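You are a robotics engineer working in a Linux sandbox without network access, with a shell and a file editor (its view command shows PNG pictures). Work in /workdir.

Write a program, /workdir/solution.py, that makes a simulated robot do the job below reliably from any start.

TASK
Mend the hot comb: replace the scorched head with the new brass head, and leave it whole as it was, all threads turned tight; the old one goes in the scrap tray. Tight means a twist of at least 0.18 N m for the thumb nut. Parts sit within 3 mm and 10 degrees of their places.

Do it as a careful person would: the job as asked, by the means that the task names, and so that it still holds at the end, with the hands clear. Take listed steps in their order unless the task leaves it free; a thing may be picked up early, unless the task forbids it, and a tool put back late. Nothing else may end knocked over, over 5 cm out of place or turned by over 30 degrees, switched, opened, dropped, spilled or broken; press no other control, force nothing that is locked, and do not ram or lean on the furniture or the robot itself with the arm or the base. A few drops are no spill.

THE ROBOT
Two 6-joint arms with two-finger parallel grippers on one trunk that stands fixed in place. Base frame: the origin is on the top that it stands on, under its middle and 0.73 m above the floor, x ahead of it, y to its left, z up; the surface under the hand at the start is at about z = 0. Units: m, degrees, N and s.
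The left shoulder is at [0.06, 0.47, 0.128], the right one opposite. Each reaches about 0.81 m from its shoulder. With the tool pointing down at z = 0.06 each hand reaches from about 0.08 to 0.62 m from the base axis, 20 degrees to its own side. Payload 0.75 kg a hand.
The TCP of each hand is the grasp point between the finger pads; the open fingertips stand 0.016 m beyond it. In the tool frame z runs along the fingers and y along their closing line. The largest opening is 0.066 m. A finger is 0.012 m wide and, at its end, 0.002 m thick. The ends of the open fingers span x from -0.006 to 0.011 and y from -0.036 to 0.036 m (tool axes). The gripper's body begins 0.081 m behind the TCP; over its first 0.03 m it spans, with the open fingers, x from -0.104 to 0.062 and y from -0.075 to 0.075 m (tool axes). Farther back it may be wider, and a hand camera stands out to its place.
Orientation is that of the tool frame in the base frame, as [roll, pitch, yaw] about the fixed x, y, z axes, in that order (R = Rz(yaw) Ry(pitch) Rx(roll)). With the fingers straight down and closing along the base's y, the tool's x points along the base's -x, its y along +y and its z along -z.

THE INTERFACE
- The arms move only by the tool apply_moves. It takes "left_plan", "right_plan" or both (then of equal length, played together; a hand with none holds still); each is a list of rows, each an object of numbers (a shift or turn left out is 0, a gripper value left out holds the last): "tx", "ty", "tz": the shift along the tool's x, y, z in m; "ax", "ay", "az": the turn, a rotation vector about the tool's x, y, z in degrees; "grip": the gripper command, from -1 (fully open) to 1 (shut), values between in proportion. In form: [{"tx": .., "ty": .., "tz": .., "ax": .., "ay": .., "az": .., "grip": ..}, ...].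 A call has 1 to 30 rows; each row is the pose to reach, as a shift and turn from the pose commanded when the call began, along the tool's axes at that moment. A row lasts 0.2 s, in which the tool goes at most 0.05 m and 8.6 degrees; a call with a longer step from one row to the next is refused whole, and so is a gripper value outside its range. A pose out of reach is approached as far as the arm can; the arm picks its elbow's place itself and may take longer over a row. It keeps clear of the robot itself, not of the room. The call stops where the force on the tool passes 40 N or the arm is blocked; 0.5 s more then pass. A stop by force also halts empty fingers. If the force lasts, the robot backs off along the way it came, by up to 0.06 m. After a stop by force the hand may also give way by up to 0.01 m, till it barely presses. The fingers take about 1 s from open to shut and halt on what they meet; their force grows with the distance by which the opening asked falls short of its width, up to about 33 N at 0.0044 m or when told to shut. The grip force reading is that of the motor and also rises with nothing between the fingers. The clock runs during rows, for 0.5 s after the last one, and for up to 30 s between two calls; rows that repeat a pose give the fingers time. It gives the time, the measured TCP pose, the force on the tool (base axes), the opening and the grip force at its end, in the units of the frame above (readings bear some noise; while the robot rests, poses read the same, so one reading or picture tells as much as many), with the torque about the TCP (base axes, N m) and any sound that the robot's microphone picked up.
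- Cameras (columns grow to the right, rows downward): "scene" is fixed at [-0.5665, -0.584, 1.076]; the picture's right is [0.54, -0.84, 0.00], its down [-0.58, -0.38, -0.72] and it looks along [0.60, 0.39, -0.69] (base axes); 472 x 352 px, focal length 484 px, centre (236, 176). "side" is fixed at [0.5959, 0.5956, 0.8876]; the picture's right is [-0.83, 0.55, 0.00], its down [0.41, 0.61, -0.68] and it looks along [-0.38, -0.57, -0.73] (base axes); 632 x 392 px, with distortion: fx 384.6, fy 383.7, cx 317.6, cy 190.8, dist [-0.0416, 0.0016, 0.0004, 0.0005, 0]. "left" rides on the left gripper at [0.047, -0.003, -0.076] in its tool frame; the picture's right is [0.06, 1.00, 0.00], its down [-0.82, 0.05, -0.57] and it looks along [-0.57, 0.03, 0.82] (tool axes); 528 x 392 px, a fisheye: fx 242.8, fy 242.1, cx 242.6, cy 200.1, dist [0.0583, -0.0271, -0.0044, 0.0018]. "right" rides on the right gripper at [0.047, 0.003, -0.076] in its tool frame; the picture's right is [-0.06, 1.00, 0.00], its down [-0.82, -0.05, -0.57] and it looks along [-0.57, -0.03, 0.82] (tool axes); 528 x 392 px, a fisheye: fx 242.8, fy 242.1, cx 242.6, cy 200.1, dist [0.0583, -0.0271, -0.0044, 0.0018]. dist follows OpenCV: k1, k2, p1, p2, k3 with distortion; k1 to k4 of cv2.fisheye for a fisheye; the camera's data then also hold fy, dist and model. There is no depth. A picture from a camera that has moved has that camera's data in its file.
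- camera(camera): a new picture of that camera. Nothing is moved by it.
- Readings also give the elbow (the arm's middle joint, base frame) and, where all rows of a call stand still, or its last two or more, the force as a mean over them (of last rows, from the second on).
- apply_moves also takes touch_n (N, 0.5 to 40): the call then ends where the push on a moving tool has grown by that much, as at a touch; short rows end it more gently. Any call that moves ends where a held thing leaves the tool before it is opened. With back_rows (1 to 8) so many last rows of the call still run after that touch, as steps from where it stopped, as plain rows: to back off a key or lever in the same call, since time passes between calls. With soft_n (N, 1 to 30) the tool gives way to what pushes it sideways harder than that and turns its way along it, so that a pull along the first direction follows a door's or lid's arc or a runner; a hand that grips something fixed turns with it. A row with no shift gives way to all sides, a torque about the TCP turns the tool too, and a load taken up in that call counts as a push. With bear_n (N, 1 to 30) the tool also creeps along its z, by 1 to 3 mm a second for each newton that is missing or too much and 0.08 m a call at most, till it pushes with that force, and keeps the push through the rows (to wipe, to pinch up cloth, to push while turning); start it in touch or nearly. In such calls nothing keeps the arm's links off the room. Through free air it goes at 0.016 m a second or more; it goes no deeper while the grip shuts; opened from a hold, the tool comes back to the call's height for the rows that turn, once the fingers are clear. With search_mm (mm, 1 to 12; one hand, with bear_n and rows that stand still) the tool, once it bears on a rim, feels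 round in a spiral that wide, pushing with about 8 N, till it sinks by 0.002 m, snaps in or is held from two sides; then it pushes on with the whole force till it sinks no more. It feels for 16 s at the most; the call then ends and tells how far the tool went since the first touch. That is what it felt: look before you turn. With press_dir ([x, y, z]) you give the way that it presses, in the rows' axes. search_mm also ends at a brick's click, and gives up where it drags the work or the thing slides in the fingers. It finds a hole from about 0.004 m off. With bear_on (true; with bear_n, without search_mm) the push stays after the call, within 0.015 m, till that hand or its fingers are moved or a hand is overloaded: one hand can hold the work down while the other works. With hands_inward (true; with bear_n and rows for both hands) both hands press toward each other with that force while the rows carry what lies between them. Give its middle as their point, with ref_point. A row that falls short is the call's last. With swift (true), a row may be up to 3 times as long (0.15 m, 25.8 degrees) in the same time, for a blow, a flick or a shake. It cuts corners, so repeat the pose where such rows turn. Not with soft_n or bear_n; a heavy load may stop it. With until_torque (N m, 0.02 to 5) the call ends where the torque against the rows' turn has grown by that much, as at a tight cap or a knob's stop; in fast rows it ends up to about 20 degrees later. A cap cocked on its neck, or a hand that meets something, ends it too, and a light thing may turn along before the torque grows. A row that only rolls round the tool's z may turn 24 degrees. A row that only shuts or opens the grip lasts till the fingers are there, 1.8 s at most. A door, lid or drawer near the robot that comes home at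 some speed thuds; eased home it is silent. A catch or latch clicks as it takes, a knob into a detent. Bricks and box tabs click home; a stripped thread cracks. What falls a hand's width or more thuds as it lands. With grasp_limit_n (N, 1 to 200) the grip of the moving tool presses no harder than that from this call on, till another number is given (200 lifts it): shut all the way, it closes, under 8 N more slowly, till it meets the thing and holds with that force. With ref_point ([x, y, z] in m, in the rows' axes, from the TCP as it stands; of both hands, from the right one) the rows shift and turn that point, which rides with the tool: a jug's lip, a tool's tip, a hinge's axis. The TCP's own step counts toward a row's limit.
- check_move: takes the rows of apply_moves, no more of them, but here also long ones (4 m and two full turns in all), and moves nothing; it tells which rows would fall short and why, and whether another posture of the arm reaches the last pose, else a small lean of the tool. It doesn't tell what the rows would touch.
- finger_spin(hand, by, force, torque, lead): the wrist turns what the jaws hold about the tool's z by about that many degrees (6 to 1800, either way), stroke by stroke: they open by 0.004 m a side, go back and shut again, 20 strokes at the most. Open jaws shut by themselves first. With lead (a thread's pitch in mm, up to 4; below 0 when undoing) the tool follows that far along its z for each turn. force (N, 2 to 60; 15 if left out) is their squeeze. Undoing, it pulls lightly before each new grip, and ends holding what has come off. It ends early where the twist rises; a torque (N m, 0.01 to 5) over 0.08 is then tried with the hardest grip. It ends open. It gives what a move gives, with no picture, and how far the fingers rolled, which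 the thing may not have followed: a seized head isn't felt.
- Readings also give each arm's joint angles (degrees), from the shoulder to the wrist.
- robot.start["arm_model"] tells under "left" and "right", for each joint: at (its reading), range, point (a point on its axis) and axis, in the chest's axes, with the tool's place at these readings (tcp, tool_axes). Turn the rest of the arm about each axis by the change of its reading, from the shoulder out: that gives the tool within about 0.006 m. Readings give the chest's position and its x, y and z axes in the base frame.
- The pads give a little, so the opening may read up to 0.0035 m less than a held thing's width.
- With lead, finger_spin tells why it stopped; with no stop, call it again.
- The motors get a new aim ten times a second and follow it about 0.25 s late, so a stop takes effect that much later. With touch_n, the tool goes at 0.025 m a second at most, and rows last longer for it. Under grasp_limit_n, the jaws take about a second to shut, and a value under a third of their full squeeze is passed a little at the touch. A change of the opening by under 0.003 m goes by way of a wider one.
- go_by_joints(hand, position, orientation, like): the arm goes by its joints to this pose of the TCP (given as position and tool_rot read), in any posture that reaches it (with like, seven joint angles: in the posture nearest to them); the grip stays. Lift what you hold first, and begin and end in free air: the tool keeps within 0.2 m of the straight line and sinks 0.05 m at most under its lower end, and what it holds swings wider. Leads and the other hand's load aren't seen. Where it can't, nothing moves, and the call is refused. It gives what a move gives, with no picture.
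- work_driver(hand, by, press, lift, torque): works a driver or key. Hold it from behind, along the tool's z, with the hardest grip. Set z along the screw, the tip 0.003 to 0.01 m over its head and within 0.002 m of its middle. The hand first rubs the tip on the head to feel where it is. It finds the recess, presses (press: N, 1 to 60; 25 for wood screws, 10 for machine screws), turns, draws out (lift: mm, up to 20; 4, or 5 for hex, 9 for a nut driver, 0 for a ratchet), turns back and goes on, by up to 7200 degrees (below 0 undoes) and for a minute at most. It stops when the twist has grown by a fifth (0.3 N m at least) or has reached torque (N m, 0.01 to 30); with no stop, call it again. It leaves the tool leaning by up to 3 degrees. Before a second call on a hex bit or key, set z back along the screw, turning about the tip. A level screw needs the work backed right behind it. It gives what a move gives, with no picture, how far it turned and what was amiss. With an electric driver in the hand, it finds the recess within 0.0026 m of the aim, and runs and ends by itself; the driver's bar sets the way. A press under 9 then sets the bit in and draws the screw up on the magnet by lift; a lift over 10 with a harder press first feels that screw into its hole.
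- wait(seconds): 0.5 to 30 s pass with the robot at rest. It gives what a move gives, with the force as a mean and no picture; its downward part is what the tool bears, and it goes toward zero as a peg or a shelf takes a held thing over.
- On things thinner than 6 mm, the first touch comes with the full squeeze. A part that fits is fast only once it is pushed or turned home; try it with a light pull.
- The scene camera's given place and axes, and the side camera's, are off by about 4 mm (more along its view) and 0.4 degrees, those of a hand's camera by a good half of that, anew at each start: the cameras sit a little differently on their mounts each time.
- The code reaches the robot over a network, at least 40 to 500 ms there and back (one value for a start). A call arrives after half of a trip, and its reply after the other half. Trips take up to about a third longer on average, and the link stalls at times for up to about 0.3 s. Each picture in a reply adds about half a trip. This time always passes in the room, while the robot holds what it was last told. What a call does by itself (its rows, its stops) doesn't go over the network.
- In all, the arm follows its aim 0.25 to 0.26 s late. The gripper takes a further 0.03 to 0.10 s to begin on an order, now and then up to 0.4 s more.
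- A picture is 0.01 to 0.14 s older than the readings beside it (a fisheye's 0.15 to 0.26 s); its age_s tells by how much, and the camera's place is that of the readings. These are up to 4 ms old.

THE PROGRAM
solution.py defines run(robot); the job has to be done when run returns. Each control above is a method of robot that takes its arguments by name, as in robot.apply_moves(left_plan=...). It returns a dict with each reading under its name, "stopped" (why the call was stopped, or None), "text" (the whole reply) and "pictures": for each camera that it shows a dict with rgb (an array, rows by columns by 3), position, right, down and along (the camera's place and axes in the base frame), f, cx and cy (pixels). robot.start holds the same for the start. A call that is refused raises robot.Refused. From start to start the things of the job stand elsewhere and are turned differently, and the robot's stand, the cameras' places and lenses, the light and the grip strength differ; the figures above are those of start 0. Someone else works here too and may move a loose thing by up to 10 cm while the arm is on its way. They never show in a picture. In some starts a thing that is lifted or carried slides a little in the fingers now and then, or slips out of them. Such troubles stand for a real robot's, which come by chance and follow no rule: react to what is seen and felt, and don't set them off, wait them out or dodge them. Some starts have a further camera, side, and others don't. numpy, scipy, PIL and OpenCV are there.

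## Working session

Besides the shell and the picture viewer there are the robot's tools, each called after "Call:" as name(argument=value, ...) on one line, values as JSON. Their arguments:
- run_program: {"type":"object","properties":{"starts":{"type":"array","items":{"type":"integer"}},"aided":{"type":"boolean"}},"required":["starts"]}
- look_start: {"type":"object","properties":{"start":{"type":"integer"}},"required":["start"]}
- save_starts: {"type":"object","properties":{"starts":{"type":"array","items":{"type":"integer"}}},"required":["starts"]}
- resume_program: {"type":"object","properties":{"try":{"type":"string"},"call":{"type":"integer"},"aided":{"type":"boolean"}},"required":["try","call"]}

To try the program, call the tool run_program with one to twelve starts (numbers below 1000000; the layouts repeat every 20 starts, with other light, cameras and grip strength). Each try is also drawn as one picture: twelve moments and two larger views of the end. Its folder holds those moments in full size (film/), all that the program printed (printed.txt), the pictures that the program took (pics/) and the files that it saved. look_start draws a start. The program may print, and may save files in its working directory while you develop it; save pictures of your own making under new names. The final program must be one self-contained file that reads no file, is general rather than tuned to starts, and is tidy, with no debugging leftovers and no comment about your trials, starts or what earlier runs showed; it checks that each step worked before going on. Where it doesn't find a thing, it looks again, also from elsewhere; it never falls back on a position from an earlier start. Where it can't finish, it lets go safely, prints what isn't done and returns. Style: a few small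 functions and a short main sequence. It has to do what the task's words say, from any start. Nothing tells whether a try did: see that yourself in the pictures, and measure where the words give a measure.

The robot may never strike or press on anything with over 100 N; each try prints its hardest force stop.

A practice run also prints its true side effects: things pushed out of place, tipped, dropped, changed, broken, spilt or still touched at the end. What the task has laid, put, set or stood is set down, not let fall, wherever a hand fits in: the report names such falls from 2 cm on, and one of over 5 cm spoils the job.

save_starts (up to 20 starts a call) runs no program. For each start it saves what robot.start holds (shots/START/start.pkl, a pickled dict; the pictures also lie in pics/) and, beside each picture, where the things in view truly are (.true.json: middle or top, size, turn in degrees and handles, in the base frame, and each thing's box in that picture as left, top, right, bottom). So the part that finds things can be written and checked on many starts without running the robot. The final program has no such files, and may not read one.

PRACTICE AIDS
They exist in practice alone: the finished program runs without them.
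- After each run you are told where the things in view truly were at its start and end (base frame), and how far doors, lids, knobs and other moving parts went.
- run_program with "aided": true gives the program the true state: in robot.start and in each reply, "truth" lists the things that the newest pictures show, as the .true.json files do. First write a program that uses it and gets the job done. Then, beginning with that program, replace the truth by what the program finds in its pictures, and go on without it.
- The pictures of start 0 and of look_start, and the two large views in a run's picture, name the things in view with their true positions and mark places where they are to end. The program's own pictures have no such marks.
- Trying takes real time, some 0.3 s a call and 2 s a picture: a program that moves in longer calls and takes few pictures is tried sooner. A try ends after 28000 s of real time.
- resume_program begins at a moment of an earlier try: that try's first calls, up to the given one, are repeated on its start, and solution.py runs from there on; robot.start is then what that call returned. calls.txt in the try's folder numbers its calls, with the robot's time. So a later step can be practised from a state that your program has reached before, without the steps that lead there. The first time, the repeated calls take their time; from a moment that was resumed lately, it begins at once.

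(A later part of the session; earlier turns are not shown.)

```bash
cd /workdir; cat dev/p1_geo.py dev/p2_fit.py
```

```text
"""Replaces the scorched head of the hot comb with the brass one. Lengths are in mm, angles in degrees, poses are 4 x 4."""
from functools import cached_property
from itertools import product

import cv2
import numpy as np
from scipy import ndimage
from scipy.linalg import block_diag
from scipy.spatial import ConvexHull, cKDTree
from scipy.spatial.transform import Rotation

# ---------------------------------------------------------------- geometry

inv = np.linalg.inv
norm = np.linalg.norm


def shift(x=0.0, y=0.0, z=0.0):
    pose = np.zeros(np.broadcast(x, y, z).shape + (4, 4)) + np.eye(4)
    pose[..., 0, 3], pose[..., 1, 3], pose[..., 2, 3] = x, y, z
    return pose


def turn(axis, degrees):
    i, j = {'x': (1, 2), 'y': (2, 0), 'z': (0, 1)}[axis]
    pose = np.zeros(np.shape(degrees) + (4, 4)) + np.eye(4)
    pose[..., i, i] = pose[..., j, j] = np.cos(np.radians(degrees))
    pose[..., j, i] = np.sin(np.radians(degrees))
    pose[..., i, j] = -pose[..., j, i]
    return pose


def frame(position, rotation):
    pose = shift(*position)
    pose[:3, :3] = rotation
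    return pose


def nudge(step):
    """The pose that a step (shift and rotation vector) leads to."""
    return frame(step[:3], Rotation.from_rotvec(np.radians(step[3:])).as_matrix())


def step_of(pose):
    return np.r_[pose[:3, 3], Rotation.from_matrix(pose[:3, :3]).as_rotvec(degrees=True)]


def adjoint(pose):
    """Carries a small step in the axes of pose over to the outer axes."""
    axes = pose[:3, :3]
    return np.block([[axes, np.radians(np.cross(pose[:3, 3], axes.T).T)], [np.zeros((3, 3)), axes]])


def apply(pose, points):
    return np.asarray(points) @ np.swapaxes(pose[..., :3, :3], -1, -2) + (pose[:3, 3] if pose.ndim == 2 else pose[..., None, :3, 3])


def unit(v):
    return v / np.maximum(norm(v, axis=-1, keepdims=True), 1e-12)


def bearing(y, x):
    return np.degrees(np.arctan2(y, x))


def angle(cosine):
    return np.degrees(np.arccos(np.clip(cosine, -1, 1)))


def axes_of(pose):
    return frame((0, 0, 0), pose[:3, :3])


def near(a, b, mm, degrees):
    step = step_of(inv(a) @ b)
    return norm(step[:3]) < mm and norm(step[3:]) < degrees


def aim(heading, lean):
    """Tool axes: fingers down, then leant so that they and the camera point toward heading."""
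    return turn('z', heading) @ turn('y', 180 - np.asarray(lean))


class Solid:
    """A convex body, from its corner points."""

    def __init__(self, points):
        self.points = np.asarray(points, float)
        hull = ConvexHull(self.points)
        face, corner = np.nonzero(hull.neighbors > np.arange(len(hull.neighbors))[:, None])
        sides = hull.equations[np.c_[face, hull.neighbors[face, corner]]]
        bend = np.sum(sides[:, 0, :3] * sides[:, 1, :3], axis=1)
        keep = bend < 0.99999
        self.ends = np.c_[hull.simplices[face, (corner + 1) % 3], hull.simplices[face, (corner + 2) % 3]][keep]
        self.sides, self.sharp = sides[keep], bend[keep] < 0.5
        self.planes = np.unique(hull.equations.round(5), axis=0)
        self.wire = np.vstack([np.linspace(a, b, int(norm(b - a) / 4) + 2) for a, b in self.points[self.ends]])

    def edges(self, eye):
        """End points of the outline and of the sharp edges that face the eye."""
        facing = self.sides @ np.r_[eye, 1] > 0
        return self.points[self.ends[(facing[:, 0] != facing[:, 1]) | (self.sharp & facing.all(axis=1))]]

    def holds(self, points):
        return (points @ self.planes[:, :3].T + self.planes[:, 3]).max(axis=1) < 0

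    def hides(self, eye, points):
        """Whether the sight lines from the eye to the points pass through this body."""
        gap = self.planes @ np.r_[eye, 1] + 0.3
        rate = (points - eye) @ self.planes[:, :3].T
        at = -gap / np.where(np.abs(rate) < 1e-9, 1e-9, rate)
        return np.where(rate < 0, at, 0).max(axis=1) < np.where(rate >= 0, at, 1).min(axis=1)


def lathe(*profile):
    angles = np.radians(np.arange(0, 360, 10))
    return Solid([(r * np.cos(a), r * np.sin(a), z) for r, z in profile for a in angles])


def prism(half_outline, z0, z1):
    return Solid([(x, side * y, z) for x, y in half_outline for side in (1, -1) for z in (z0, z1)])


def raised(solids, z):
    return [Solid(solid.points + (0, 0, z)) for solid in solids]


# ---------------------------------------------------------------- pictures

CORNER = np.array([-80.0, -520.0])


def camera_pose(picture):
    axes = Rotation.from_matrix(np.c_[picture['right'], picture['down'], picture['along']]).as_matrix()
    return frame(1000 * np.asarray(picture['position']), axes)


def table_grid(cell):
    """Points of the table top round the work place, a cell apart."""
    return np.moveaxis(np.mgrid[CORNER[0]:680:cell, CORNER[1]:520:cell, 0:1], 0, -1)[:, :, 0].astype(np.float32)


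class View:
    """A picture of a hand's fisheye camera."""

    def __init__(self, hand, picture):
        self.hand, self.rgb = hand, np.asarray(picture['rgb'])
        self.read = camera_pose(picture) @ inv(hand.given_mount)
        self.lens = np.array([[picture['f'], 0, picture['cx']], [0, picture.get('fy', picture['f']), picture['cy']], [0, 0, 1]], float)
        self.dist = np.asarray(picture['dist'], float)
        self.image = cv2.GaussianBlur(np.sqrt(self.rgb.astype(np.float32) + 8), (0, 0), 0.6)
        self.glare = self.rgb.min(axis=2) > 235
        self.width = hand.width
        self.load = [(hand.part.solids, hand.held)] if hand.part else []

    @property
    def pose(self):
        return self.hand.corrected(self.read) @ self.hand.mount

    @property
    def blockers(self):
        """The hand and what it holds, as (solids, pose in camera axes)."""
        tool = inv(self.hand.mount)
        return [(fingers(self.width) + knuckles(self.width), tool)] + [(solids, tool @ held) for solids, held in self.load]

    def pixels(self, points):
        """Where points (camera axes) appear."""
        r = np.maximum(norm(points[..., :2], axis=-1, keepdims=True), 1e-9)
        off = np.minimum(np.arctan2(r, points[..., 2:]), 1.4)
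        return points[..., :2] / r * off * np.polyval(np.r_[self.dist[::-1], 1], off ** 2) * np.diag(self.lens)[:2] + self.lens[:2, 2]

    def within(self, pixels):
        inside = np.all((pixels > 3) & (pixels < np.array(self.rgb.shape[1::-1]) - 4), axis=-1)
        return inside & (norm(pixels - self.lens[:2, 2], axis=-1) < 1.08 * self.lens[0, 0])

    def sample(self, pixels):
        pixels = pixels.astype(np.float32)
        return cv2.remap(self.image, pixels[..., 0], pixels[..., 1], cv2.INTER_LINEAR, borderMode=cv2.BORDER_REPLICATE)

    def covered(self, bodies):
        """The pixels that bodies, as (solids, pose in camera axes), cover."""
        mask = np.zeros(self.rgb.shape[:2], np.uint8)
        for solids, pose in bodies:
            for solid in solids:
                cv2.fillConvexPoly(mask, cv2.convexHull(self.pixels(apply(pose, solid.wire)).round().astype(np.int32)), 1)
        return mask > 0

    def shown(self, blockers):
        lit = self.within(np.dstack(np.mgrid[:len(self.rgb), :self.rgb.shape[1]][::-1]))
        return ndimage.binary_erosion(lit & ~self.covered(blockers), iterations=2)

    def coloured(self, thing, pose, blockers):
        """The share of a thing's silhouette at a pose (camera axes) that has its colour."""
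        inside = self.covered([(thing.patch, pose)]) & self.shown(blockers)
        return np.sum(thing.colour(*self.colours) & inside) / max(inside.sum(), 20)

    @cached_property
    def colours(self):
        """Blueness, greenness and brightness of each pixel, against those of the table: the bluest thing at the work place."""
        red, green, blue = np.moveaxis(np.log(cv2.GaussianBlur(self.rgb.astype(np.float32), (0, 0), 0.7) + 12), -1, 0)
        tints = np.dstack([blue - red, green - (red + blue) / 2, (red + green + blue) / 3])
        near = table_grid(5)[15:-15, 15:-15]
        samples = self.flatten(tints, near)[self.flatten(self.shown(self.blockers), near) > 0.99]
        bluest = samples[samples[:, 0] > np.percentile(samples[:, 0], 90) - 0.06] if len(samples) else np.zeros((1, 3))
        return np.moveaxis(tints - np.median(bluest, axis=0), -1, 0)

    def flatten(self, image, points):
        """What an image of this view holds at a grid of points (base frame); 0 outside the picture."""
        pixels = self.pixels(apply(inv(self.pose), points)).astype(np.float32)
        return cv2.remap(image.astype(np.float32), pixels[..., 0], pixels[..., 1], cv2.INTER_LINEAR)


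def outline(view, solids, pose, blockers=(), spacing=2.0):
    """Points along the visible edges of solids at pose (camera axes), and the edges' normals in the picture."""
    eye = inv(pose)[:3, 3]
    edges = [solid.edges(eye) for solid in solids]
    owner = np.repeat(np.arange(len(solids)), [len(e) for e in edges])
    ends = np.vstack(edges)
    length = np.minimum(norm(np.diff(view.pixels(apply(pose, ends)), axis=1)[:, 0], axis=1), 400)
    run = np.cumsum(length)
    marks = np.arange(spacing / 2, run[-1], spacing)
    index = np.searchsorted(run, marks)
    along = ends[index, 1] - ends[index, 0]
    points = ends[index, 0] + along * ((run[index] - marks) / length[index])[:, None]
    inward = points + 0.5 * unit(np.array([solid.points.mean(axis=0) for solid in solids])[owner[index]] - points)
    seen = apply(pose, points)
    pixels = view.pixels(seen)
    keep = view.within(pixels)
    for k, solid in enumerate(solids):
        keep &= ~solid.hides(eye, points) & ~(solid.holds(inward) & (owner[index] != k))
    for others, place in blockers:
        for solid in others:
            keep &= ~solid.hides(inv(place)[:3, 3], apply(inv(place), seen))
    tangent = unit(view.pixels(apply(pose, points + unit(along) * 0.1)) - pixels)
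    return points[keep], tangent[keep][:, ::-1] * [1, -1]


def nearest_edges(view, pixels, normals, reach):
    """Offset along each normal to the likeliest edge within reach (px), how distinct it is, and which side is brighter."""
    steps = np.arange(-reach - 1.5, reach + 1.51, 0.5)
    line = pixels[:, None] + normals[:, None] * steps[:, None]
    across = normals[:, None, ::-1] * [1, -1]
    profile = sum(view.sample(line + k * across) for k in (-1, 0, 1)) / 3
    change = profile[:, 4:] - profile[:, :-4]
    slope = norm(change, axis=2)
    before, here, after = slope[:, :-2], slope[:, 1:-1], slope[:, 2:]
    steps = steps[3:-3]
    peaks = here / (here + 1.5) * ((here >= before) & (here > after)) * np.exp(-(steps / reach) ** 2)
    best = np.arange(len(pixels)), peaks.argmax(axis=1)
    fine = 0.25 * (before[best] - after[best]) / np.minimum(before[best] - 2 * here[best] + after[best], -1e-6)
    distinct = np.clip((here[best] - 0.35) / 1.2, 0, 1) * (peaks[best] > 0)
    return steps[best[1]] + np.clip(fine, -0.25, 0.25), distinct, np.tanh(change[:, 1:-1][best].sum(axis=1) / 8)


def refine(view, solids, guess, root, blockers=(), start=None, reaches=(7, 5, 4, 3, 2.5, 2, 2)):
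    """Fits guess @ nudge(root @ x) to the picture's edges, with x expected near 0, give or take 1.

    Returns the share of the outline that the picture confirms, the pose, x and its covariance."""
    x = np.zeros(7)
    if start is not None:
        x[:6] = np.linalg.solve(root, step_of(inv(guess) @ start))
    for reach in reaches:
        pose = guess @ nudge(root @ x[:6])
        points, normals = outline(view, solids, pose, blockers)
        if len(points) < 12:
            return 0.0, guess, np.zeros(6), np.eye(6)
        pixels = view.pixels(apply(pose, points))
        offset, distinct, brighter = nearest_edges(view, pixels, normals, reach)
        moved = np.array([view.pixels(apply(guess @ nudge(root @ (x[:6] + d)), points)) for d in np.eye(6) * 1e-3])
        bloom = 0.3 * brighter
        jacobian = np.c_[np.sum((moved - pixels) * normals, axis=2).T / 1e-3, bloom]
        offset, step = offset - bloom * x[6], np.zeros(7)
        for scale in (reach / 2, reach / 3, reach / 4):
            weight = distinct / (1 + ((offset - jacobian @ step) / scale) ** 2) ** 2 / (2.5 * scale) ** 2
            cov = inv(jacobian.T * weight @ jacobian + np.eye(7))
            step = cov @ (jacobian.T * weight @ offset - x)
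        x = x + step
    return np.mean(distinct * np.exp(-(offset - jacobian @ step) ** 2)), guess @ nudge(root @ x[:6]), x[:6], cov[:6, :6]


def best_fit(view, solids, guess, root, blockers, starts=None):
    """The best of several fits; without starts, they begin at the guess and round it, as far out as it is uncertain."""
    if starts is None:
        middle = np.vstack([solid.points for solid in solids]).mean(axis=0)
        sideways = (guess[:3, :3] @ adjoint(shift(*-middle))[:3] @ root)[:2]
        _, spread, ways = np.linalg.svd(sideways, full_matrices=False)
        steps = [(0, 1, -1) if mm * view.lens[0, 0] > 3 * norm(apply(guess, middle)) else (0,) for mm in spread]
        starts = [guess @ nudge(root @ (step @ ways)) for step in np.array(list(product(*steps)))]
    return max((refine(view, solids, guess, root, blockers, start) for start in starts), key=merit)


def merit(fit):
    return fit[0] - 0.004 * fit[2] @ fit[2]


def recognise(view, thing, solids, blockers):
    """The likeliest sightings of a thing, as (merit, resting pose, fitted pose in camera axes)."""
    sightings = []
    for match, pose in spot(view, thing, blockers)[:6]:
        root = adjoint(inv(axes_of(pose))) @ np.diag([8, 8, 6, 2, 2, 10])
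        score, fit, _, _ = refine(view, solids, inv(view.pose) @ pose, root, blockers)
        if score > 0.3 and match > 0.3:
            sightings.append((score * match, pose, fit))
    return sorted(sightings, key=lambda item: -item[0])[:3]


def spot(view, thing, blockers):
    """Resting poses of a thing whose silhouette matches a patch of its colour, as (match, pose), the best first."""
    cell, eye = 2.0, view.pose[:3, 3]
    signed = np.where(thing.colour(*view.colours), 1, np.where(view.glare, 0, -1)) * view.shown(blockers)
    flat = view.flatten(signed, table_grid(cell))
    size = thing.size / cell
    patches = cv2.GaussianBlur(flat, (0, 0), size / 4) - 0.7 * cv2.GaussianBlur(flat, (0, 0), size)
    peaks = np.argwhere((patches == ndimage.maximum_filter(patches, int(size))) & (cv2.GaussianBlur(flat, (0, 0), size / 8) > 0.2))
    found = []
    for peak in sorted(peaks, key=lambda at: -patches[tuple(at)])[:4]:
        for stance, heading in product(thing.stances, range(0, 360, thing.heading_step)):
            pose = turn('z', heading) @ stance
            middle = apply(pose, thing.middle)
            shrink = 1 - middle[2] / eye[2]
            pose = shift(*(eye[:2] + (CORNER + peak * cell - eye[:2]) * shrink - middle[:2])) @ pose
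            sights = [apply(pose, solid.points) - eye for solid in thing.patch]
            shadows = [(eye[:2] + s[:, :2] * eye[2] / np.maximum(-s[:, 2:], eye[2] / 4) - CORNER) / cell for s in sights]
            match, offset = match_silhouette(flat, shadows)
            found.append((match, shift(*(offset * cell * shrink)) @ pose))
    return sorted(found, key=lambda item: -item[0])


def match_silhouette(flat, shadows, rim=4, play=7):
    """How well (up to 1) the convex shadows cover a patch in flat and no more, and the shift in cells at which they do."""
    low = np.vstack(shadows).min(axis=0).astype(int) - rim - 1
    inside = np.zeros(np.vstack(shadows).max(axis=0).astype(int) + rim + 2 - low, np.uint8)
    for shadow in shadows:
        cv2.fillConvexPoly(inside, cv2.convexHull(((shadow - low)[:, ::-1] * 8).round().astype(np.int32)), 1, shift=3)
    around = cv2.dilate(inside, np.ones((2 * rim + 1, 2 * rim + 1))) - inside
    template = (inside / inside.sum() - around / around.sum()).astype(np.float32) / 2
    window = cv2.warpAffine(flat, np.c_[np.eye(2), play - low[::-1]], tuple(int(n) + 2 * play for n in inside.shape[::-1]))
    matches = cv2.matchTemplate(window, template, cv2.TM_CCORR)
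    return matches.max(), np.array(np.unravel_index(matches.argmax(), matches.shape)) - play
```

```bash
cd /workdir; cat dev/p3_things.py
```

```text
# ---------------------------------------------------------------- the things

class Belief:
    """A Kalman filter over the errors of the arms' readings and over the places of things."""

    def __init__(self):
        self.mean, self.cov = np.zeros(0), np.zeros((0, 0))

    def add(self, spread):
        self.mean = np.r_[self.mean, np.zeros(len(spread))]
        self.cov = block_diag(self.cov, np.diag(np.square(spread)))
        return slice(len(self.mean) - len(spread), len(self.mean))

    def learn(self, view, thing, solids, blockers, starts=None):
        """Takes in where a picture shows a thing. Returns the share of its outline that is there, or 0 if it is too small."""
        hand, pose = view.hand, thing.pose
        effect = np.zeros((6, len(self.mean)))
        effect[:, thing.slot] = adjoint(inv(axes_of(pose)))
        effect[:, hand.slot] = -adjoint(inv(pose) @ hand.corrected(view.read)) @ hand.error_terms(view.read)
        root = np.linalg.cholesky(effect @ self.cov @ effect.T + np.diag(np.square([0.15, 0.15, 0.4, 0.1, 0.1, 0.2])))
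        score, _, x, cov = best_fit(view, solids, inv(view.pose) @ pose, root, blockers, starts)
        if score < thing.least or norm(x) > 7:
            return 0.0
        gain = self.cov @ effect.T @ inv(root).T
        self.mean = self.mean + gain @ x
        self.cov = self.cov - gain @ (np.eye(6) - cov) @ gain.T
        return score


class Thing:
    """Something to be found: its shape, its colour and the ways in which it can rest on the table."""
    alike = np.eye(4)[None]

    def __init__(self, belief, name, solids, colour, rests=(np.eye(4),), patch=None, heading_step=15, least=0.4):
        self.belief, self.name, self.solids, self.colour = belief, name, solids, colour
        self.patch, self.heading_step, self.least = patch or solids, heading_step, least
        points = np.vstack([solid.points for solid in self.patch])
        self.middle = (points.min(axis=0) + points.max(axis=0)) / 2
        self.size = np.sort(np.ptp(points, axis=0))[1:].mean()
        self.stances = [shift(z=-apply(rest, points)[:, 2].min()) @ rest for rest in rests]
        self.guess = self.slot = None

    def put(self, pose, mm, degrees):
        """Starts a new estimate at a pose, laid flat in the nearest stance."""
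        pose, stance = max(product(pose @ self.alike, self.stances), key=lambda pair: round(pair[0][2, :3] @ pair[1][2, :3], 3))
        spin = pose[:2, :3] @ stance[:2, :3].T
        heading = bearing(spin[1, 0] - spin[0, 1], spin[0, 0] + spin[1, 1])
        self.guess = shift(pose[0, 3], pose[1, 3]) @ turn('z', heading) @ stance
        self.slot = self.belief.add([mm, mm, 0.3, 0.3, 0.3, degrees])

    @property
    def pose(self):
        return shift(*self.guess[:3, 3]) @ nudge(self.belief.mean[self.slot]) @ axes_of(self.guess)


class Part(Thing):
    """A part of the comb: the height of its seat, its grasps as (tool pose, width), and the turns that leave it alike."""

    def __init__(self, belief, name, solids, colour, seat, grasps, alike, **options):
        super().__init__(belief, name, solids, colour, **options)
        self.seat, self.alike, self.last_held = seat, np.array(alike), np.eye(4)
        self.grasps, self.widths = (np.array(column) for column in zip(*grasps))


def fingers(width):
    corners = np.array([(8.4, 0, 15.5), (-1.75, 0, 15.5), (8.4, 1, 15.5), (-1.75, 1, 15.5),
                        (-26.2, 6.8, -52), (19.2, 25.7, -40), (19.2, 5.6, -40), (-26.2, 28, -52)]) + (0, width / 2, 0)
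    return [Solid(corners * (1, side, 1)) for side in (1, -1)]


def knuckles(width):
    return [Solid(list(product((-35, 22), side * (width / 2 + np.array([4, 40])), (-38, -75)))) for side in (1, -1)]


# The comb's own axes: the origin is on its rod's axis, x runs along the teeth, z up.
FOOT = [lathe((46.2, 0), (46.2, 6), (26.3, 29.3)), prism([(-66.3, 12), (66.3, 12)], 0, 1)]
HANDLE = [lathe((15.3, 29.5), (16.7, 60), (16.4, 85), (14.2, 113.7)), lathe((20.9, 113.7), (20.9, 118.9)), lathe((8.3, 118.9), (8.3, 135))]
ROD = [prism([(3.7, 3.4), (-3.8, 5.1)], 135, 218), lathe((2.8, 218), (2.8, 228), (2.2, 231))]
HEAD = [lathe((9.25, 0), (9.25, 72)), prism([(6, 6.15), (36, 1.63)], 0, 72)]
GUARD = [Solid(np.vstack([lathe((13.43, 0), (13.43, 12)).points, prism([(34.5, 5.85), (37.3, 3.97), (38.5, 1.2)], 0, 12).points]))]
NUT = [lathe((13.0, 0), (13.0, 16)), lathe((12.0, 16), (12.0, 20))]
TRAY = [Solid(np.vstack([prism([(-70, 55), (70, 55)], 0, 1).points, prism([(-75, 60), (75, 60)], 24, 25).points]))]
ROD_TIP, NUT_LOOSE, TRAY_FLOOR = 231.0, 225.0, 4.0
END_FOR_END = shift(z=72) @ turn('x', 180)
ON_SIDE = turn('y', 12) @ turn('x', 90)
PAD = np.array([3.3, 0, 11])
FINGERTIP = np.array([(8.4, 0, 15.5), (-1.75, 0, 15.5)])


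def head_grasps():
    """By the spine, or, for a head that lies on its side, across from the spine to the teeth."""
    spine = [(shift(z=z) @ aim(heading, lean) @ shift(*-PAD), 18.5)
             for z, heading, lean in product((22, 36, 50), (0, 180), range(-180, 180, 10))]
    across = []
    for flip, heading, lean in product((np.eye(4), END_FOR_END), (90, -90), (-40, -35, -30, -15, 0, 15, 35, 40, 45)):
        depth = 9.25 - 0.8 + apply(aim(heading, lean), FINGERTIP)[:, 2].min()
        across.append((flip @ inv(ON_SIDE) @ shift(13.2, -36, -depth) @ aim(heading, lean), 44.8))
    return spine + across


def guard_grasps():
    return [(shift(z=8.5) @ aim(heading, lean) @ shift(*-PAD), 26.5) for heading, lean in product((0, 180), range(-30, 50, 10))]


def nut_grasps():
    return [(shift(z=10) @ aim(heading, lean) @ shift(*-PAD), 26.0) for heading, lean in product(range(0, 360, 30), range(-30, 50, 10))]


def tabletop(blue, green, light):
    return (np.abs(blue) < 0.09) & (np.abs(green) < 0.08) & (light > -0.6)


def white(blue, green, light):
    return (blue < -0.15) & (blue > -0.5) & (np.abs(green) < 0.1) & (light > -0.25)


def grey(blue, green, light):
    return (blue < -0.06) & (blue > -0.5) & (np.abs(green) < 0.1)


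def black(blue, green, light):
    return grey(blue, green, light) & (light < -0.4)


def brown(blue, green, light):
    return (blue < -0.15) & (green > -0.1) & (light < -0.6)


def brassy(blue, green, light):
    return (blue < -0.45) & (green > 0.15 * (-blue - 0.2))


def pink(blue, green, light):
    return green < -0.2
```

```bash
cd /workdir; cat dev/p4_hand.py
```

```text
# ---------------------------------------------------------------- the arms

UPPER_ARM, FOREARM, TOOL = 305.9, 300.0, 200.0
JOINT_AXES = 'zyyzyz'
LOWEST, HIGHEST = np.array([-165, -85, 17, -165, 14, -166]), np.array([165, 76, 158, 165, 120, 166])
OPENING = 66.0


class Mishap(Exception):
    """A step did not work."""


def gripper_balls(width):
    """The gripper as balls (x, y, z, radius), the two fingertips first."""
    finger = [(3, 1, 11, 4), (1, 4, -3, 8), (-2, 8, -22, 13), *((x, 14, z, 16) for x in (-13, 9) for z in (-46, -68))]
    body = [*((0, y, -93, 26) for y in (-54, -27, 0, 27, 54)), (43, 0, -90, 26), (-55, 0, -115, 28), (-84, 0, -117, 29),
            *((-5, 0, z, 38) for z in (-135, -175, -210))]
    return np.array([(x, side * (y + width / 2), z, r) for x, y, z, r in finger for side in (1, -1)] + body)


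class Hand:
    """An arm with its gripper and camera. Poses called read are those of the motors; the others are true ones."""

    def __init__(self, robot, side, belief):
        self.robot, self.side, self.belief, self.reading = robot, side, belief, robot.start
        self.sign = 1 if side == 'left' else -1
        self.shoulder = 1000 * (np.array(robot.start['chest position']) + robot.start['arm_model'][side]['point'][1])
        self.given_mount = self.mount = inv(self.read) @ camera_pose(robot.start['pictures'][side])
        self.slot = belief.add([2] * 12 + [1] * 2 + [3] * 3 + [0.5] * 3 + [0.3] * 3)
        self.home, self.looked_from = self.read, self.joints(self.read)
        self.part = self.grasp = self.grasped = self.held = None

    @property
    def read(self):
        axes = Rotation.from_euler('xyz', self.reading[self.side + '_tool_rot'], degrees=True).as_matrix()
        return frame(1000 * np.array(self.reading[self.side + '_position']), axes)

    @property
    def pose(self):
        return self.corrected(self.read)

    @property
    def width(self):
        return 1000 * self.reading[self.side + '_grip_width']

    @property
    def spin(self):
        return self.reading[self.side + '_joint angles'][-1]

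    @property
    def twist(self):
        """The torque against a clockwise roll of the tool, in N m."""
        return -self.read[:3, 2] @ self.reading[self.side + '_moment']

    def joints(self, pose):
        span = pose[..., :3, 3] - TOOL * pose[..., :3, 2] - self.shoulder
        length = norm(span, axis=-1)
        heading, slope = bearing(span[..., 1], span[..., 0]), angle(span[..., 2] / length)
        upper = slope - angle((UPPER_ARM ** 2 + length ** 2 - FOREARM ** 2) / (2 * UPPER_ARM * length))
        fore = slope + angle((FOREARM ** 2 + length ** 2 - UPPER_ARM ** 2) / (2 * FOREARM * length))
        wrist = turn('y', -fore) @ turn('z', -heading) @ pose
        return np.stack([heading, upper, fore - upper, bearing(wrist[..., 1, 2], wrist[..., 0, 2]),
                         angle(wrist[..., 2, 2]), bearing(wrist[..., 2, 1], -wrist[..., 2, 0])], axis=-1)

    def links(self, joints):
        poses = [shift(*self.shoulder)]
        for axis, length, degrees in zip(JOINT_AXES, (0, 0, UPPER_ARM, FOREARM, 0, 0), np.moveaxis(joints, -1, 0)):
            poses.append(poses[-1] @ shift(z=length) @ turn(axis, degrees))
        return poses[1:]

    def pose_at(self, joints):
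        return self.links(joints)[-1] @ shift(z=TOOL)

    def error_terms(self, read):
        """How the tool strays from its reading with each joint's offset and scale, with sag, and with shifts of base and tool."""
        joints = self.joints(read)
        links = self.links(joints)
        turns = np.array([adjoint(inv(read) @ link)[:, 3 + 'xyz'.index(axis)] for axis, link in zip(JOINT_AXES, links)]).T
        levers = [norm(read[:2, 3] - link[:2, 3]) / 400 for link in links[1:3]]
        usual = np.array([-55 * self.sign, 10, 70, 0, 80, 0])
        return np.c_[turns, turns * (joints - usual) / 100, turns[:, 1:3] * levers, adjoint(inv(axes_of(read)))[:, :3], np.eye(6)]

    def corrected(self, read):
        return read @ nudge(self.error_terms(read) @ self.belief.mean[self.slot])

    def read_for(self, pose):
        read = pose
        for _ in range(3):
            read = pose @ inv(self.corrected(read)) @ read
        return read

    def strain(self, poses, obstacles, width, margin=20.0, load=False):
        """For each tool pose: 0 if it is easy, more near the ends of the joints' ranges or near obstacles, infinite beyond."""
        joints = self.joints(poses)
        slack = np.minimum(joints - LOWEST, HIGHEST - joints)
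        fine = (slack.min(axis=-1) > 0) & (apply(poses, FINGERTIP)[..., 2].min(axis=-1) > 0.3)
        balls = gripper_balls(width)
        if load and self.part:
            points = apply(self.held, np.vstack([solid.wire for solid in self.part.solids]))
            balls = np.vstack([balls, np.c_[points, np.zeros(len(points))][::len(points) // 24]])
        elbow, wrist = (link[:, None, :3, 3] for link in self.links(joints[fine])[2:4])
        centres = np.concatenate([apply(poses[fine], balls[:, :3]), wrist + (elbow - wrist) * [[0.15], [0.35], [0.55]]], axis=1)
        gaps = obstacles.query(centres, distance_upper_bound=45 + margin)[0]
        gaps[:, 2:] = np.minimum(gaps, centres[..., 2] + 3)[:, 2:]
        gaps -= np.r_[balls[:, 3], 35, 35, 35]
        cost = np.full(fine.shape, np.inf)
        cost[fine] = (np.square(np.maximum(1 - slack[fine] / 15, 0)).sum(axis=1) + np.square(np.maximum(1 - gaps / margin, 0)).sum(axis=1)
                      + np.where(gaps.min(axis=1) < 1, 100, 0))
        return cost

    def look(self):
        view = View(self, self.robot.camera(camera=self.side)['pictures'][self.side])
        joints, offsets = self.joints(view.read), np.arange(6) + self.slot.start
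        self.belief.cov[offsets, offsets] += 0.03 ** 2 + 0.1 ** 2 * np.abs(joints - self.looked_from) / 30
        self.looked_from = joints
        return view

    def calibrate(self, views):
        """Finds where the camera sits from where it shows the fingers."""
        tool = inv(self.given_mount)
        fits = [refine(view, fingers(view.width), tool, np.diag([2, 2, 2, 0.05, 0.05, 0.05]), [(knuckles(view.width), tool)],
                       reaches=(12, 9, 6, 4, 3, 2, 2))[1] for view in views]
        self.mount = inv(tool @ nudge(np.median([step_of(inv(tool) @ fit) for fit in fits], axis=0)))

    def play(self, steps, grip=None, **options):
        """Makes one call of steps from the present command. Returns why it stopped early, if it did."""
        rows = [dict(zip(('tx', 'ty', 'tz', 'ax', 'ay', 'az'), map(float, np.divide(step, [1000] * 3 + [1] * 3)))) for step in steps]
        rows = rows if grip is None else [dict(row, grip=grip) for row in rows]
        try:
            self.reading = self.robot.apply_moves(**{self.side + '_plan': rows}, **options)
        except self.robot.Refused as refusal:
            raise Mishap(f'a move was refused: {refusal}') from refusal
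        if self.part:
            part = self.part
            part.last_held = self.pose @ self.held
            if self.width < 8:
                self.part = None
                raise Mishap(f'the {part.name} slipped out of the fingers')
        return self.reading['stopped']

    def follow(self, poses, pace=30.0):
        reads = [self.read_for(pose) for pose in poses]
        while reads:
            rows = [self.read]
            while reads and len(rows) < 16:
                step = step_of(inv(rows[-1]) @ reads[0])
                count = np.ceil(max(norm(step[:3]) / pace, norm(step[3:]) / 7, 1))
                rows.append(rows[-1] @ nudge(step / count))
                reads = reads[1:] if count == 1 else reads
            stopped = self.play([step_of(inv(self.read) @ row) for row in rows[1:] + rows[-1:]])
            if stopped:
                raise Mishap(stopped)

    def approach(self, pose):
        """Goes straight to a pose in shrinking steps, each of which makes up for what the one before fell short."""
        away = self.pose[:3, 3] - pose[:3, 3]
        for rest in (12, 6, 2.5, 0):
            if rest < 0.7 * norm(away) or rest == 0:
                self.follow([shift(*unit(away) * rest) @ pose], pace=12)

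    def press(self, force, rows=6, **options):
        """Goes straight down till the tool bears with that force."""
        self.play([np.zeros(6)] * rows, bear_n=force, press_dir=[float(v) for v in -self.pose[2, :3]], **options)

    def open(self, width):
        self.part = None
        self.play([np.zeros(6)], grip=float(np.clip(1 - 2 * width / OPENING, -1, 1)))

    def shut(self):
        self.play([np.zeros(6)], grip=1.0)

    def roll(self, degrees, pace=24.0, **options):
        count = int(abs(degrees) / pace) + 1
        return self.play([(0, 0, 0, 0, 0, degrees * k / count) for k in range(1, count + 1)], **options)

    def lowest(self):
        """The height of the load's lowest point."""
        return min(apply(self.pose @ self.held, solid.points)[:, 2].min() for solid in self.part.solids)

    def look_past_load(self):
        """A picture, from which it is first measured how the held part sits between the pads."""
        view, tool = self.look(), inv(self.mount)
        about_pad = adjoint(inv(self.grasped) @ shift(*PAD))
        firm, slid = (best_fit(view, self.part.solids, tool @ self.grasped, about_pad @ np.diag(spread), view.blockers[:1], starts)
                      for spread, starts in (([1.5, 0.3, 1.5, 1, 3, 3], (None, tool @ self.held)), ([5, 0.3, 5, 1, 10, 5], self.slides(tool))))
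        if merit(slid) > merit(firm) + 0.04:
            firm, self.grasped = slid, self.mount @ slid[1]
        if firm[0] < 0.35:
            raise Mishap(f'the {self.part.name} has shifted in the fingers')
        self.held = self.mount @ firm[1]
        view.load = [(self.part.solids, self.held)]
        return view

    def slides(self, tool):
        """Poses (camera axes) to which the held part may have slid or swung."""
        down = self.pose[2, :3] * (-1, 0, -1)
        return [tool @ shift(*PAD + mm * down) @ turn('y', degrees) @ shift(*-PAD) @ self.held
                for mm, degrees in product((-4, 0, 4, 8), (-8, 0, 8))]
```

```bash
cd /workdir; cat dev/p5_bench.py
```

```text
# ---------------------------------------------------------------- the work bench

OUTLOOKS = [(150, 230, 10), (250, 370, 85), (320, 230, 130), (400, 270, 180)]
TALL, HOVER = 280, 70.0
MAST = lathe((25, 0), (25, 450)).wire


class Bench:
    """What is known of the things on the table, and the hands that move among them."""

    def __init__(self, robot):
        self.belief = belief = Belief()
        self.hands = [Hand(robot, side, belief) for side in ('right', 'left')]
        head = dict(seat=135, grasps=head_grasps(), alike=[np.eye(4), END_FOR_END], rests=(np.eye(4), ON_SIDE, turn('y', -90)))
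        self.comb = Thing(belief, 'comb', FOOT + HANDLE + ROD, white, patch=FOOT)
        self.tray = Thing(belief, 'scrap tray', TRAY, grey)
        self.old_head = Part(belief, 'scorched head', HEAD, brown, **head)
        self.new_head = Part(belief, 'brass head', HEAD, brassy, **head)
        self.guard = Part(belief, 'heat guard', GUARD, pink, 207, guard_grasps(), [np.eye(4)])
        self.nut = Part(belief, 'thumb nut', NUT, black, 219, nut_grasps(), turn('z', np.arange(0, 360, 30)), heading_step=360)
        self.things = [self.comb, self.tray, self.old_head, self.new_head, self.guard, self.nut]
        self.stack = {part: part.seat for part in (self.old_head, self.guard, self.nut)}
        self.bare = np.zeros(table_grid(5).shape[:2], bool)
        self.clutter = table_grid(10).reshape(-1, 3) + (0, 0, TALL)

    def place(self, thing):
        """Where a thing stands, on the comb or on the table; None if it is held or lost."""
        if thing in self.stack:
            return None if self.comb.guess is None else self.comb.pose @ shift(z=self.stack[thing])
        return None if thing.guess is None else thing.pose

    def shape(self, thing):
        on_top = self.stack.items() if thing is self.comb else ()
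        return thing.solids + [solid for part, height in on_top for solid in raised(part.solids, height)]

    def blockers(self, view, sought=None):
        others = [thing for thing in self.things if thing is not sought and thing.guess is not None]
        return view.blockers + [(self.shape(thing), inv(view.pose) @ thing.pose) for thing in others]

    def obstacles(self, without=None):
        known = [(thing, self.place(thing)) for thing in self.things if thing is not without]
        wires = [apply(pose, solid.wire) for thing, pose in known if pose is not None for solid in thing.solids]
        return cKDTree(np.vstack([self.clutter, MAST, *wires]))

    def find(self, thing, views):
        """Looks for a thing in pictures and takes the sighting that they bear out best."""
        thing.guess, solids, belief = None, self.shape(thing), self.belief
        sightings = {view: recognise(view, thing, solids, self.blockers(view, thing)) for view in views}
        ranked = sorted(((merit, view, pose) for view in views for merit, pose, _ in sightings[view]), key=lambda item: -item[0])
        before = best = (0.0, belief.mean, belief.cov, None, None)
        for _, first, pose in ranked[:6]:
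            belief.mean, belief.cov = before[1:3]
            thing.put(pose, 40, 15)
            total = sum(belief.learn(view, thing, solids, self.blockers(view, thing), [None] + [fit for *_, fit in sightings[view]]) ** 2
                        for view in sorted(views, key=lambda view: view is not first))
            if total > best[0]:
                best = total, belief.mean, belief.cov, thing.guess, thing.slot
        _, belief.mean, belief.cov, thing.guess, thing.slot = best
        return thing.guess is not None

    def confirm(self, view, thing):
        """Whether a picture shows a thing about where it is believed to be; the belief is sharpened by it."""
        thing = self.comb if thing in self.stack else thing
        return self.belief.learn(view, thing, self.shape(thing), self.blockers(view, thing)) > 0

    def measure_on_rod(self, view, part):
        """Notes how high a picture shows a part on the rod, or that it is not there."""
        self.stack.pop(part, None)
        comb, root = inv(view.pose) @ self.comb.pose, np.diag([0.7, 0.7, 3, 1, 1, 3])
        fits = [refine(view, part.solids, comb @ shift(z=z), root, self.blockers(view)) for z in np.arange(part.seat, ROD_TIP + 1, 4)]
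        score, pose, _, _ = max(fits, key=merit)
        if score > part.least and view.coloured(part, pose, view.blockers) > 0.3:
            self.stack[part], part.guess = (inv(comb) @ pose)[2, 3], None

    def circle(self, point, distance, lean):
        """Pictures of a point from two sides, taken by the hand that does it most easily."""
        headings, leans = np.mgrid[0:360:20, -10:41:10].reshape(2, -1)
        poses, obstacles = shift(*point) @ aim(headings, leans) @ shift(z=-distance), self.obstacles()
        apart = np.cos(np.radians(headings[:, None] - headings))
        options = []
        for hand in self.hands:
            cost = hand.strain(poses, obstacles, OPENING, 40) + ((leans - lean) / 30) ** 2 + norm(point - hand.shoulder) / 200
            pairs = cost[:, None] + cost + 3 * (apart + 0.3) ** 2 + 20 * (hand.part is not None)
            options.append((pairs.min(), hand, np.unravel_index(pairs.argmin(), pairs.shape)))
        cost, hand, pair = min(options, key=lambda option: option[0])
        for index in pair if cost < 100 else ():
            self.travel(hand, poses[index])
            yield hand.look()

    def scan(self, twist=0):
        """Pictures of the whole table from above."""
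        views = []
        for hand in self.hands:
            for x, y, heading in OUTLOOKS:
                self.travel(hand, shift(x, hand.sign * y, 350) @ aim(-hand.sign * (heading + twist), 0))
                views.append(hand.look())
        return views

    def map_table(self, views):
        """Carves away all room through which some picture shows the table top. What is left stands in the way."""
        grid, levels = table_grid(5), np.arange(0, 130, 10)
        empty, seen = np.zeros((2, len(levels), *grid.shape[:2]), bool)
        for view in views:
            shown = view.shown(self.blockers(view))
            table = ndimage.binary_erosion(tabletop(*view.colours) & ~view.glare, iterations=2) & shown
            for k, z in enumerate(levels):
                empty[k] |= view.flatten(table, grid + (0, 0, z)) > 0.9
                seen[k] |= view.flatten(shown, grid + (0, 0, z)) > 0.9
        filled = np.logical_and.accumulate(ndimage.binary_opening(seen & ~empty, np.ones((1, 3, 3))))
        height = np.where(filled[-1], TALL, 10 * filled.sum(axis=0))
        self.bare = empty[0]
        self.clutter = np.vstack([grid[::2, ::2][height[::2, ::2] >= z] + (0, 0, z) for z in range(10, TALL + 1, 10)])

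    def free_spots(self):
        """Upright poses at the roomiest places on the table, turned about as the comb is."""
        room = 5 * ndimage.distance_transform_edt(np.pad(self.bare, 1))[1:-1, 1:-1][::6, ::6].ravel()
        points = table_grid(5)[::6, ::6].reshape(-1, 3)
        room = np.minimum(room, self.obstacles().query(points)[0])
        distance = norm(points - self.comb.pose[:3, 3], axis=1)
        chosen = np.argsort(np.abs(distance - 200) / 8 - np.minimum(room, 90))[:30]
        return np.array([shift(*point) @ turn('z', heading) @ axes_of(self.comb.guess)
                         for point in points[chosen] for heading in range(0, 360, 45)])

    def travel(self, hand, goal):
        """Takes a hand up, across and down to a pose, as low as is clear. The other hand goes home first."""
        for other in self.hands:
            if other is not hand and not near(other.read, other.home, 60, 30):
                self.route(other, other.corrected(other.home))
        self.route(hand, goal)

    def route(self, hand, goal):
        start, shares = hand.pose, np.linspace(0, 1, 24)
        rises, falls = np.array(list(product(range(0, 321, 40), repeat=2))).T
        first, last = hand.joints(shift(z=rises) @ start), hand.joints(shift(z=falls) @ goal)
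        across = hand.pose_at(first[:, None] + (last - first)[:, None] * shares[:, None])
        up, down = shift(z=rises[:, None] * shares[3::4]) @ start, shift(z=falls[:, None] * shares[-4::-4]) @ goal
        paths = np.concatenate([up, across, down], axis=1)
        lengths = norm(np.diff(paths[..., :3, 3], axis=1, prepend=start[None, None, :3, 3].repeat(len(paths), 0)), axis=2)
        strains = np.minimum(hand.strain(paths, self.obstacles(), hand.width, 40, load=True), 1000)
        best = np.argmin(np.sum((strains + 1) * (lengths + 0.5), axis=1))
        count = int(np.abs(last - first)[best].max() / 5) + 2
        hand.follow([shift(z=rises[best]) @ start, *hand.pose_at(np.linspace(first[best], last[best], count))[1:], goal])

    def effort(self, hand, part, places, chosen, obstacles):
        """What it costs to take or leave a part at each place with each chosen grasp: low grasps that lean forward are best."""
        tools, widths = places[:, None] @ part.grasps[chosen], part.widths[chosen]
        foot = apply(places, np.vstack([solid.points for solid in part.solids]))[..., 2].min(axis=1)[:, None]
        on_rod, lean = foot > 100, bearing(-tools[..., 2, 0], -tools[..., 2, 2])
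        cost = ((lean - 25) / 35) ** 2 + (tools[..., 2, 3] - foot) / np.where(on_rod, 10, 40) + norm(tools[..., :3, 3] - hand.shoulder, axis=2) / 400
        cost[(tools[..., 2, 2] > -0.45) | (on_rod & (widths > 40))] = np.inf
        for width in np.unique(widths):
            these = np.isfinite(cost) & (widths == width)
            for poses in (tools, tools @ shift(z=-HOVER), shift(z=np.where(on_rod, ROD_TIP + 20 - foot, 30)) @ tools):
                cost[these] += hand.strain(poses[these], obstacles, min(width + 20, OPENING))
        return cost

    def cheapest(self, part, goals, onward, obstacles):
        """The best way to take a part to one of the goals in one grasp, as (cost, hand, grasp, goal)."""
        options, place = [(np.inf, None, None, None)], self.place(part)
        for hand in self.hands:
            pick = self.effort(hand, part, place[None], slice(None), obstacles)[0]
            pick += np.abs(hand.joints(place @ part.grasps) - hand.joints(hand.pose)).max(axis=1) / 300
            chosen = np.argsort(pick)[:min(np.sum(pick < 100), 20000 // len(goals))]
            if len(chosen):
                costs = pick[chosen] + self.effort(hand, part, goals, chosen, obstacles) + np.reshape(onward, (-1, 1))
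                goal, grasp = np.unravel_index(np.argmin(costs), costs.shape)
                options.append((costs[goal, grasp], hand, chosen[grasp], goals[goal]))
        return min(options, key=lambda option: option[0])

    def nearest_goal(self, hand, goals):
        """The goal that a hand can best take its load to, as it holds it."""
        costs = self.effort(hand, hand.part, goals, [hand.grasp], self.obstacles())[:, 0]
        if costs.min() > 100:
            raise Mishap(f'there is no way to put the {hand.part.name} down')
        return goals[costs.argmin()]

    def plan(self, part, goals):
        """The hand, grasp and goal to take a part to one of the goals, or first to a spot where it can be grasped anew."""
        obstacles = self.obstacles(part)
        options = [self.cheapest(part, goals, 0, obstacles)]
        if options[0][0] > 12:
            spots, onward = self.free_spots(), np.inf
            for hand in self.hands:
                leave = self.effort(hand, part, goals[:24], slice(None), obstacles).min(axis=0)
                chosen = np.argsort(leave)[:6]
                onward = np.minimum(onward, (self.effort(hand, part, spots, chosen, obstacles) + leave[chosen]).min(axis=1))
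            for alike in part.alike[:2]:
                options.append(self.cheapest(part, spots @ alike, onward, obstacles))
                options += [self.cheapest(part, spots @ stance @ alike, 40, obstacles) for stance in part.stances[1:]]
        cost, hand, grasp, goal = min(options, key=lambda option: option[0])
        if cost > 100:
            raise Mishap(f'no hand can get at the {part.name}')
        return hand, grasp, goal
```

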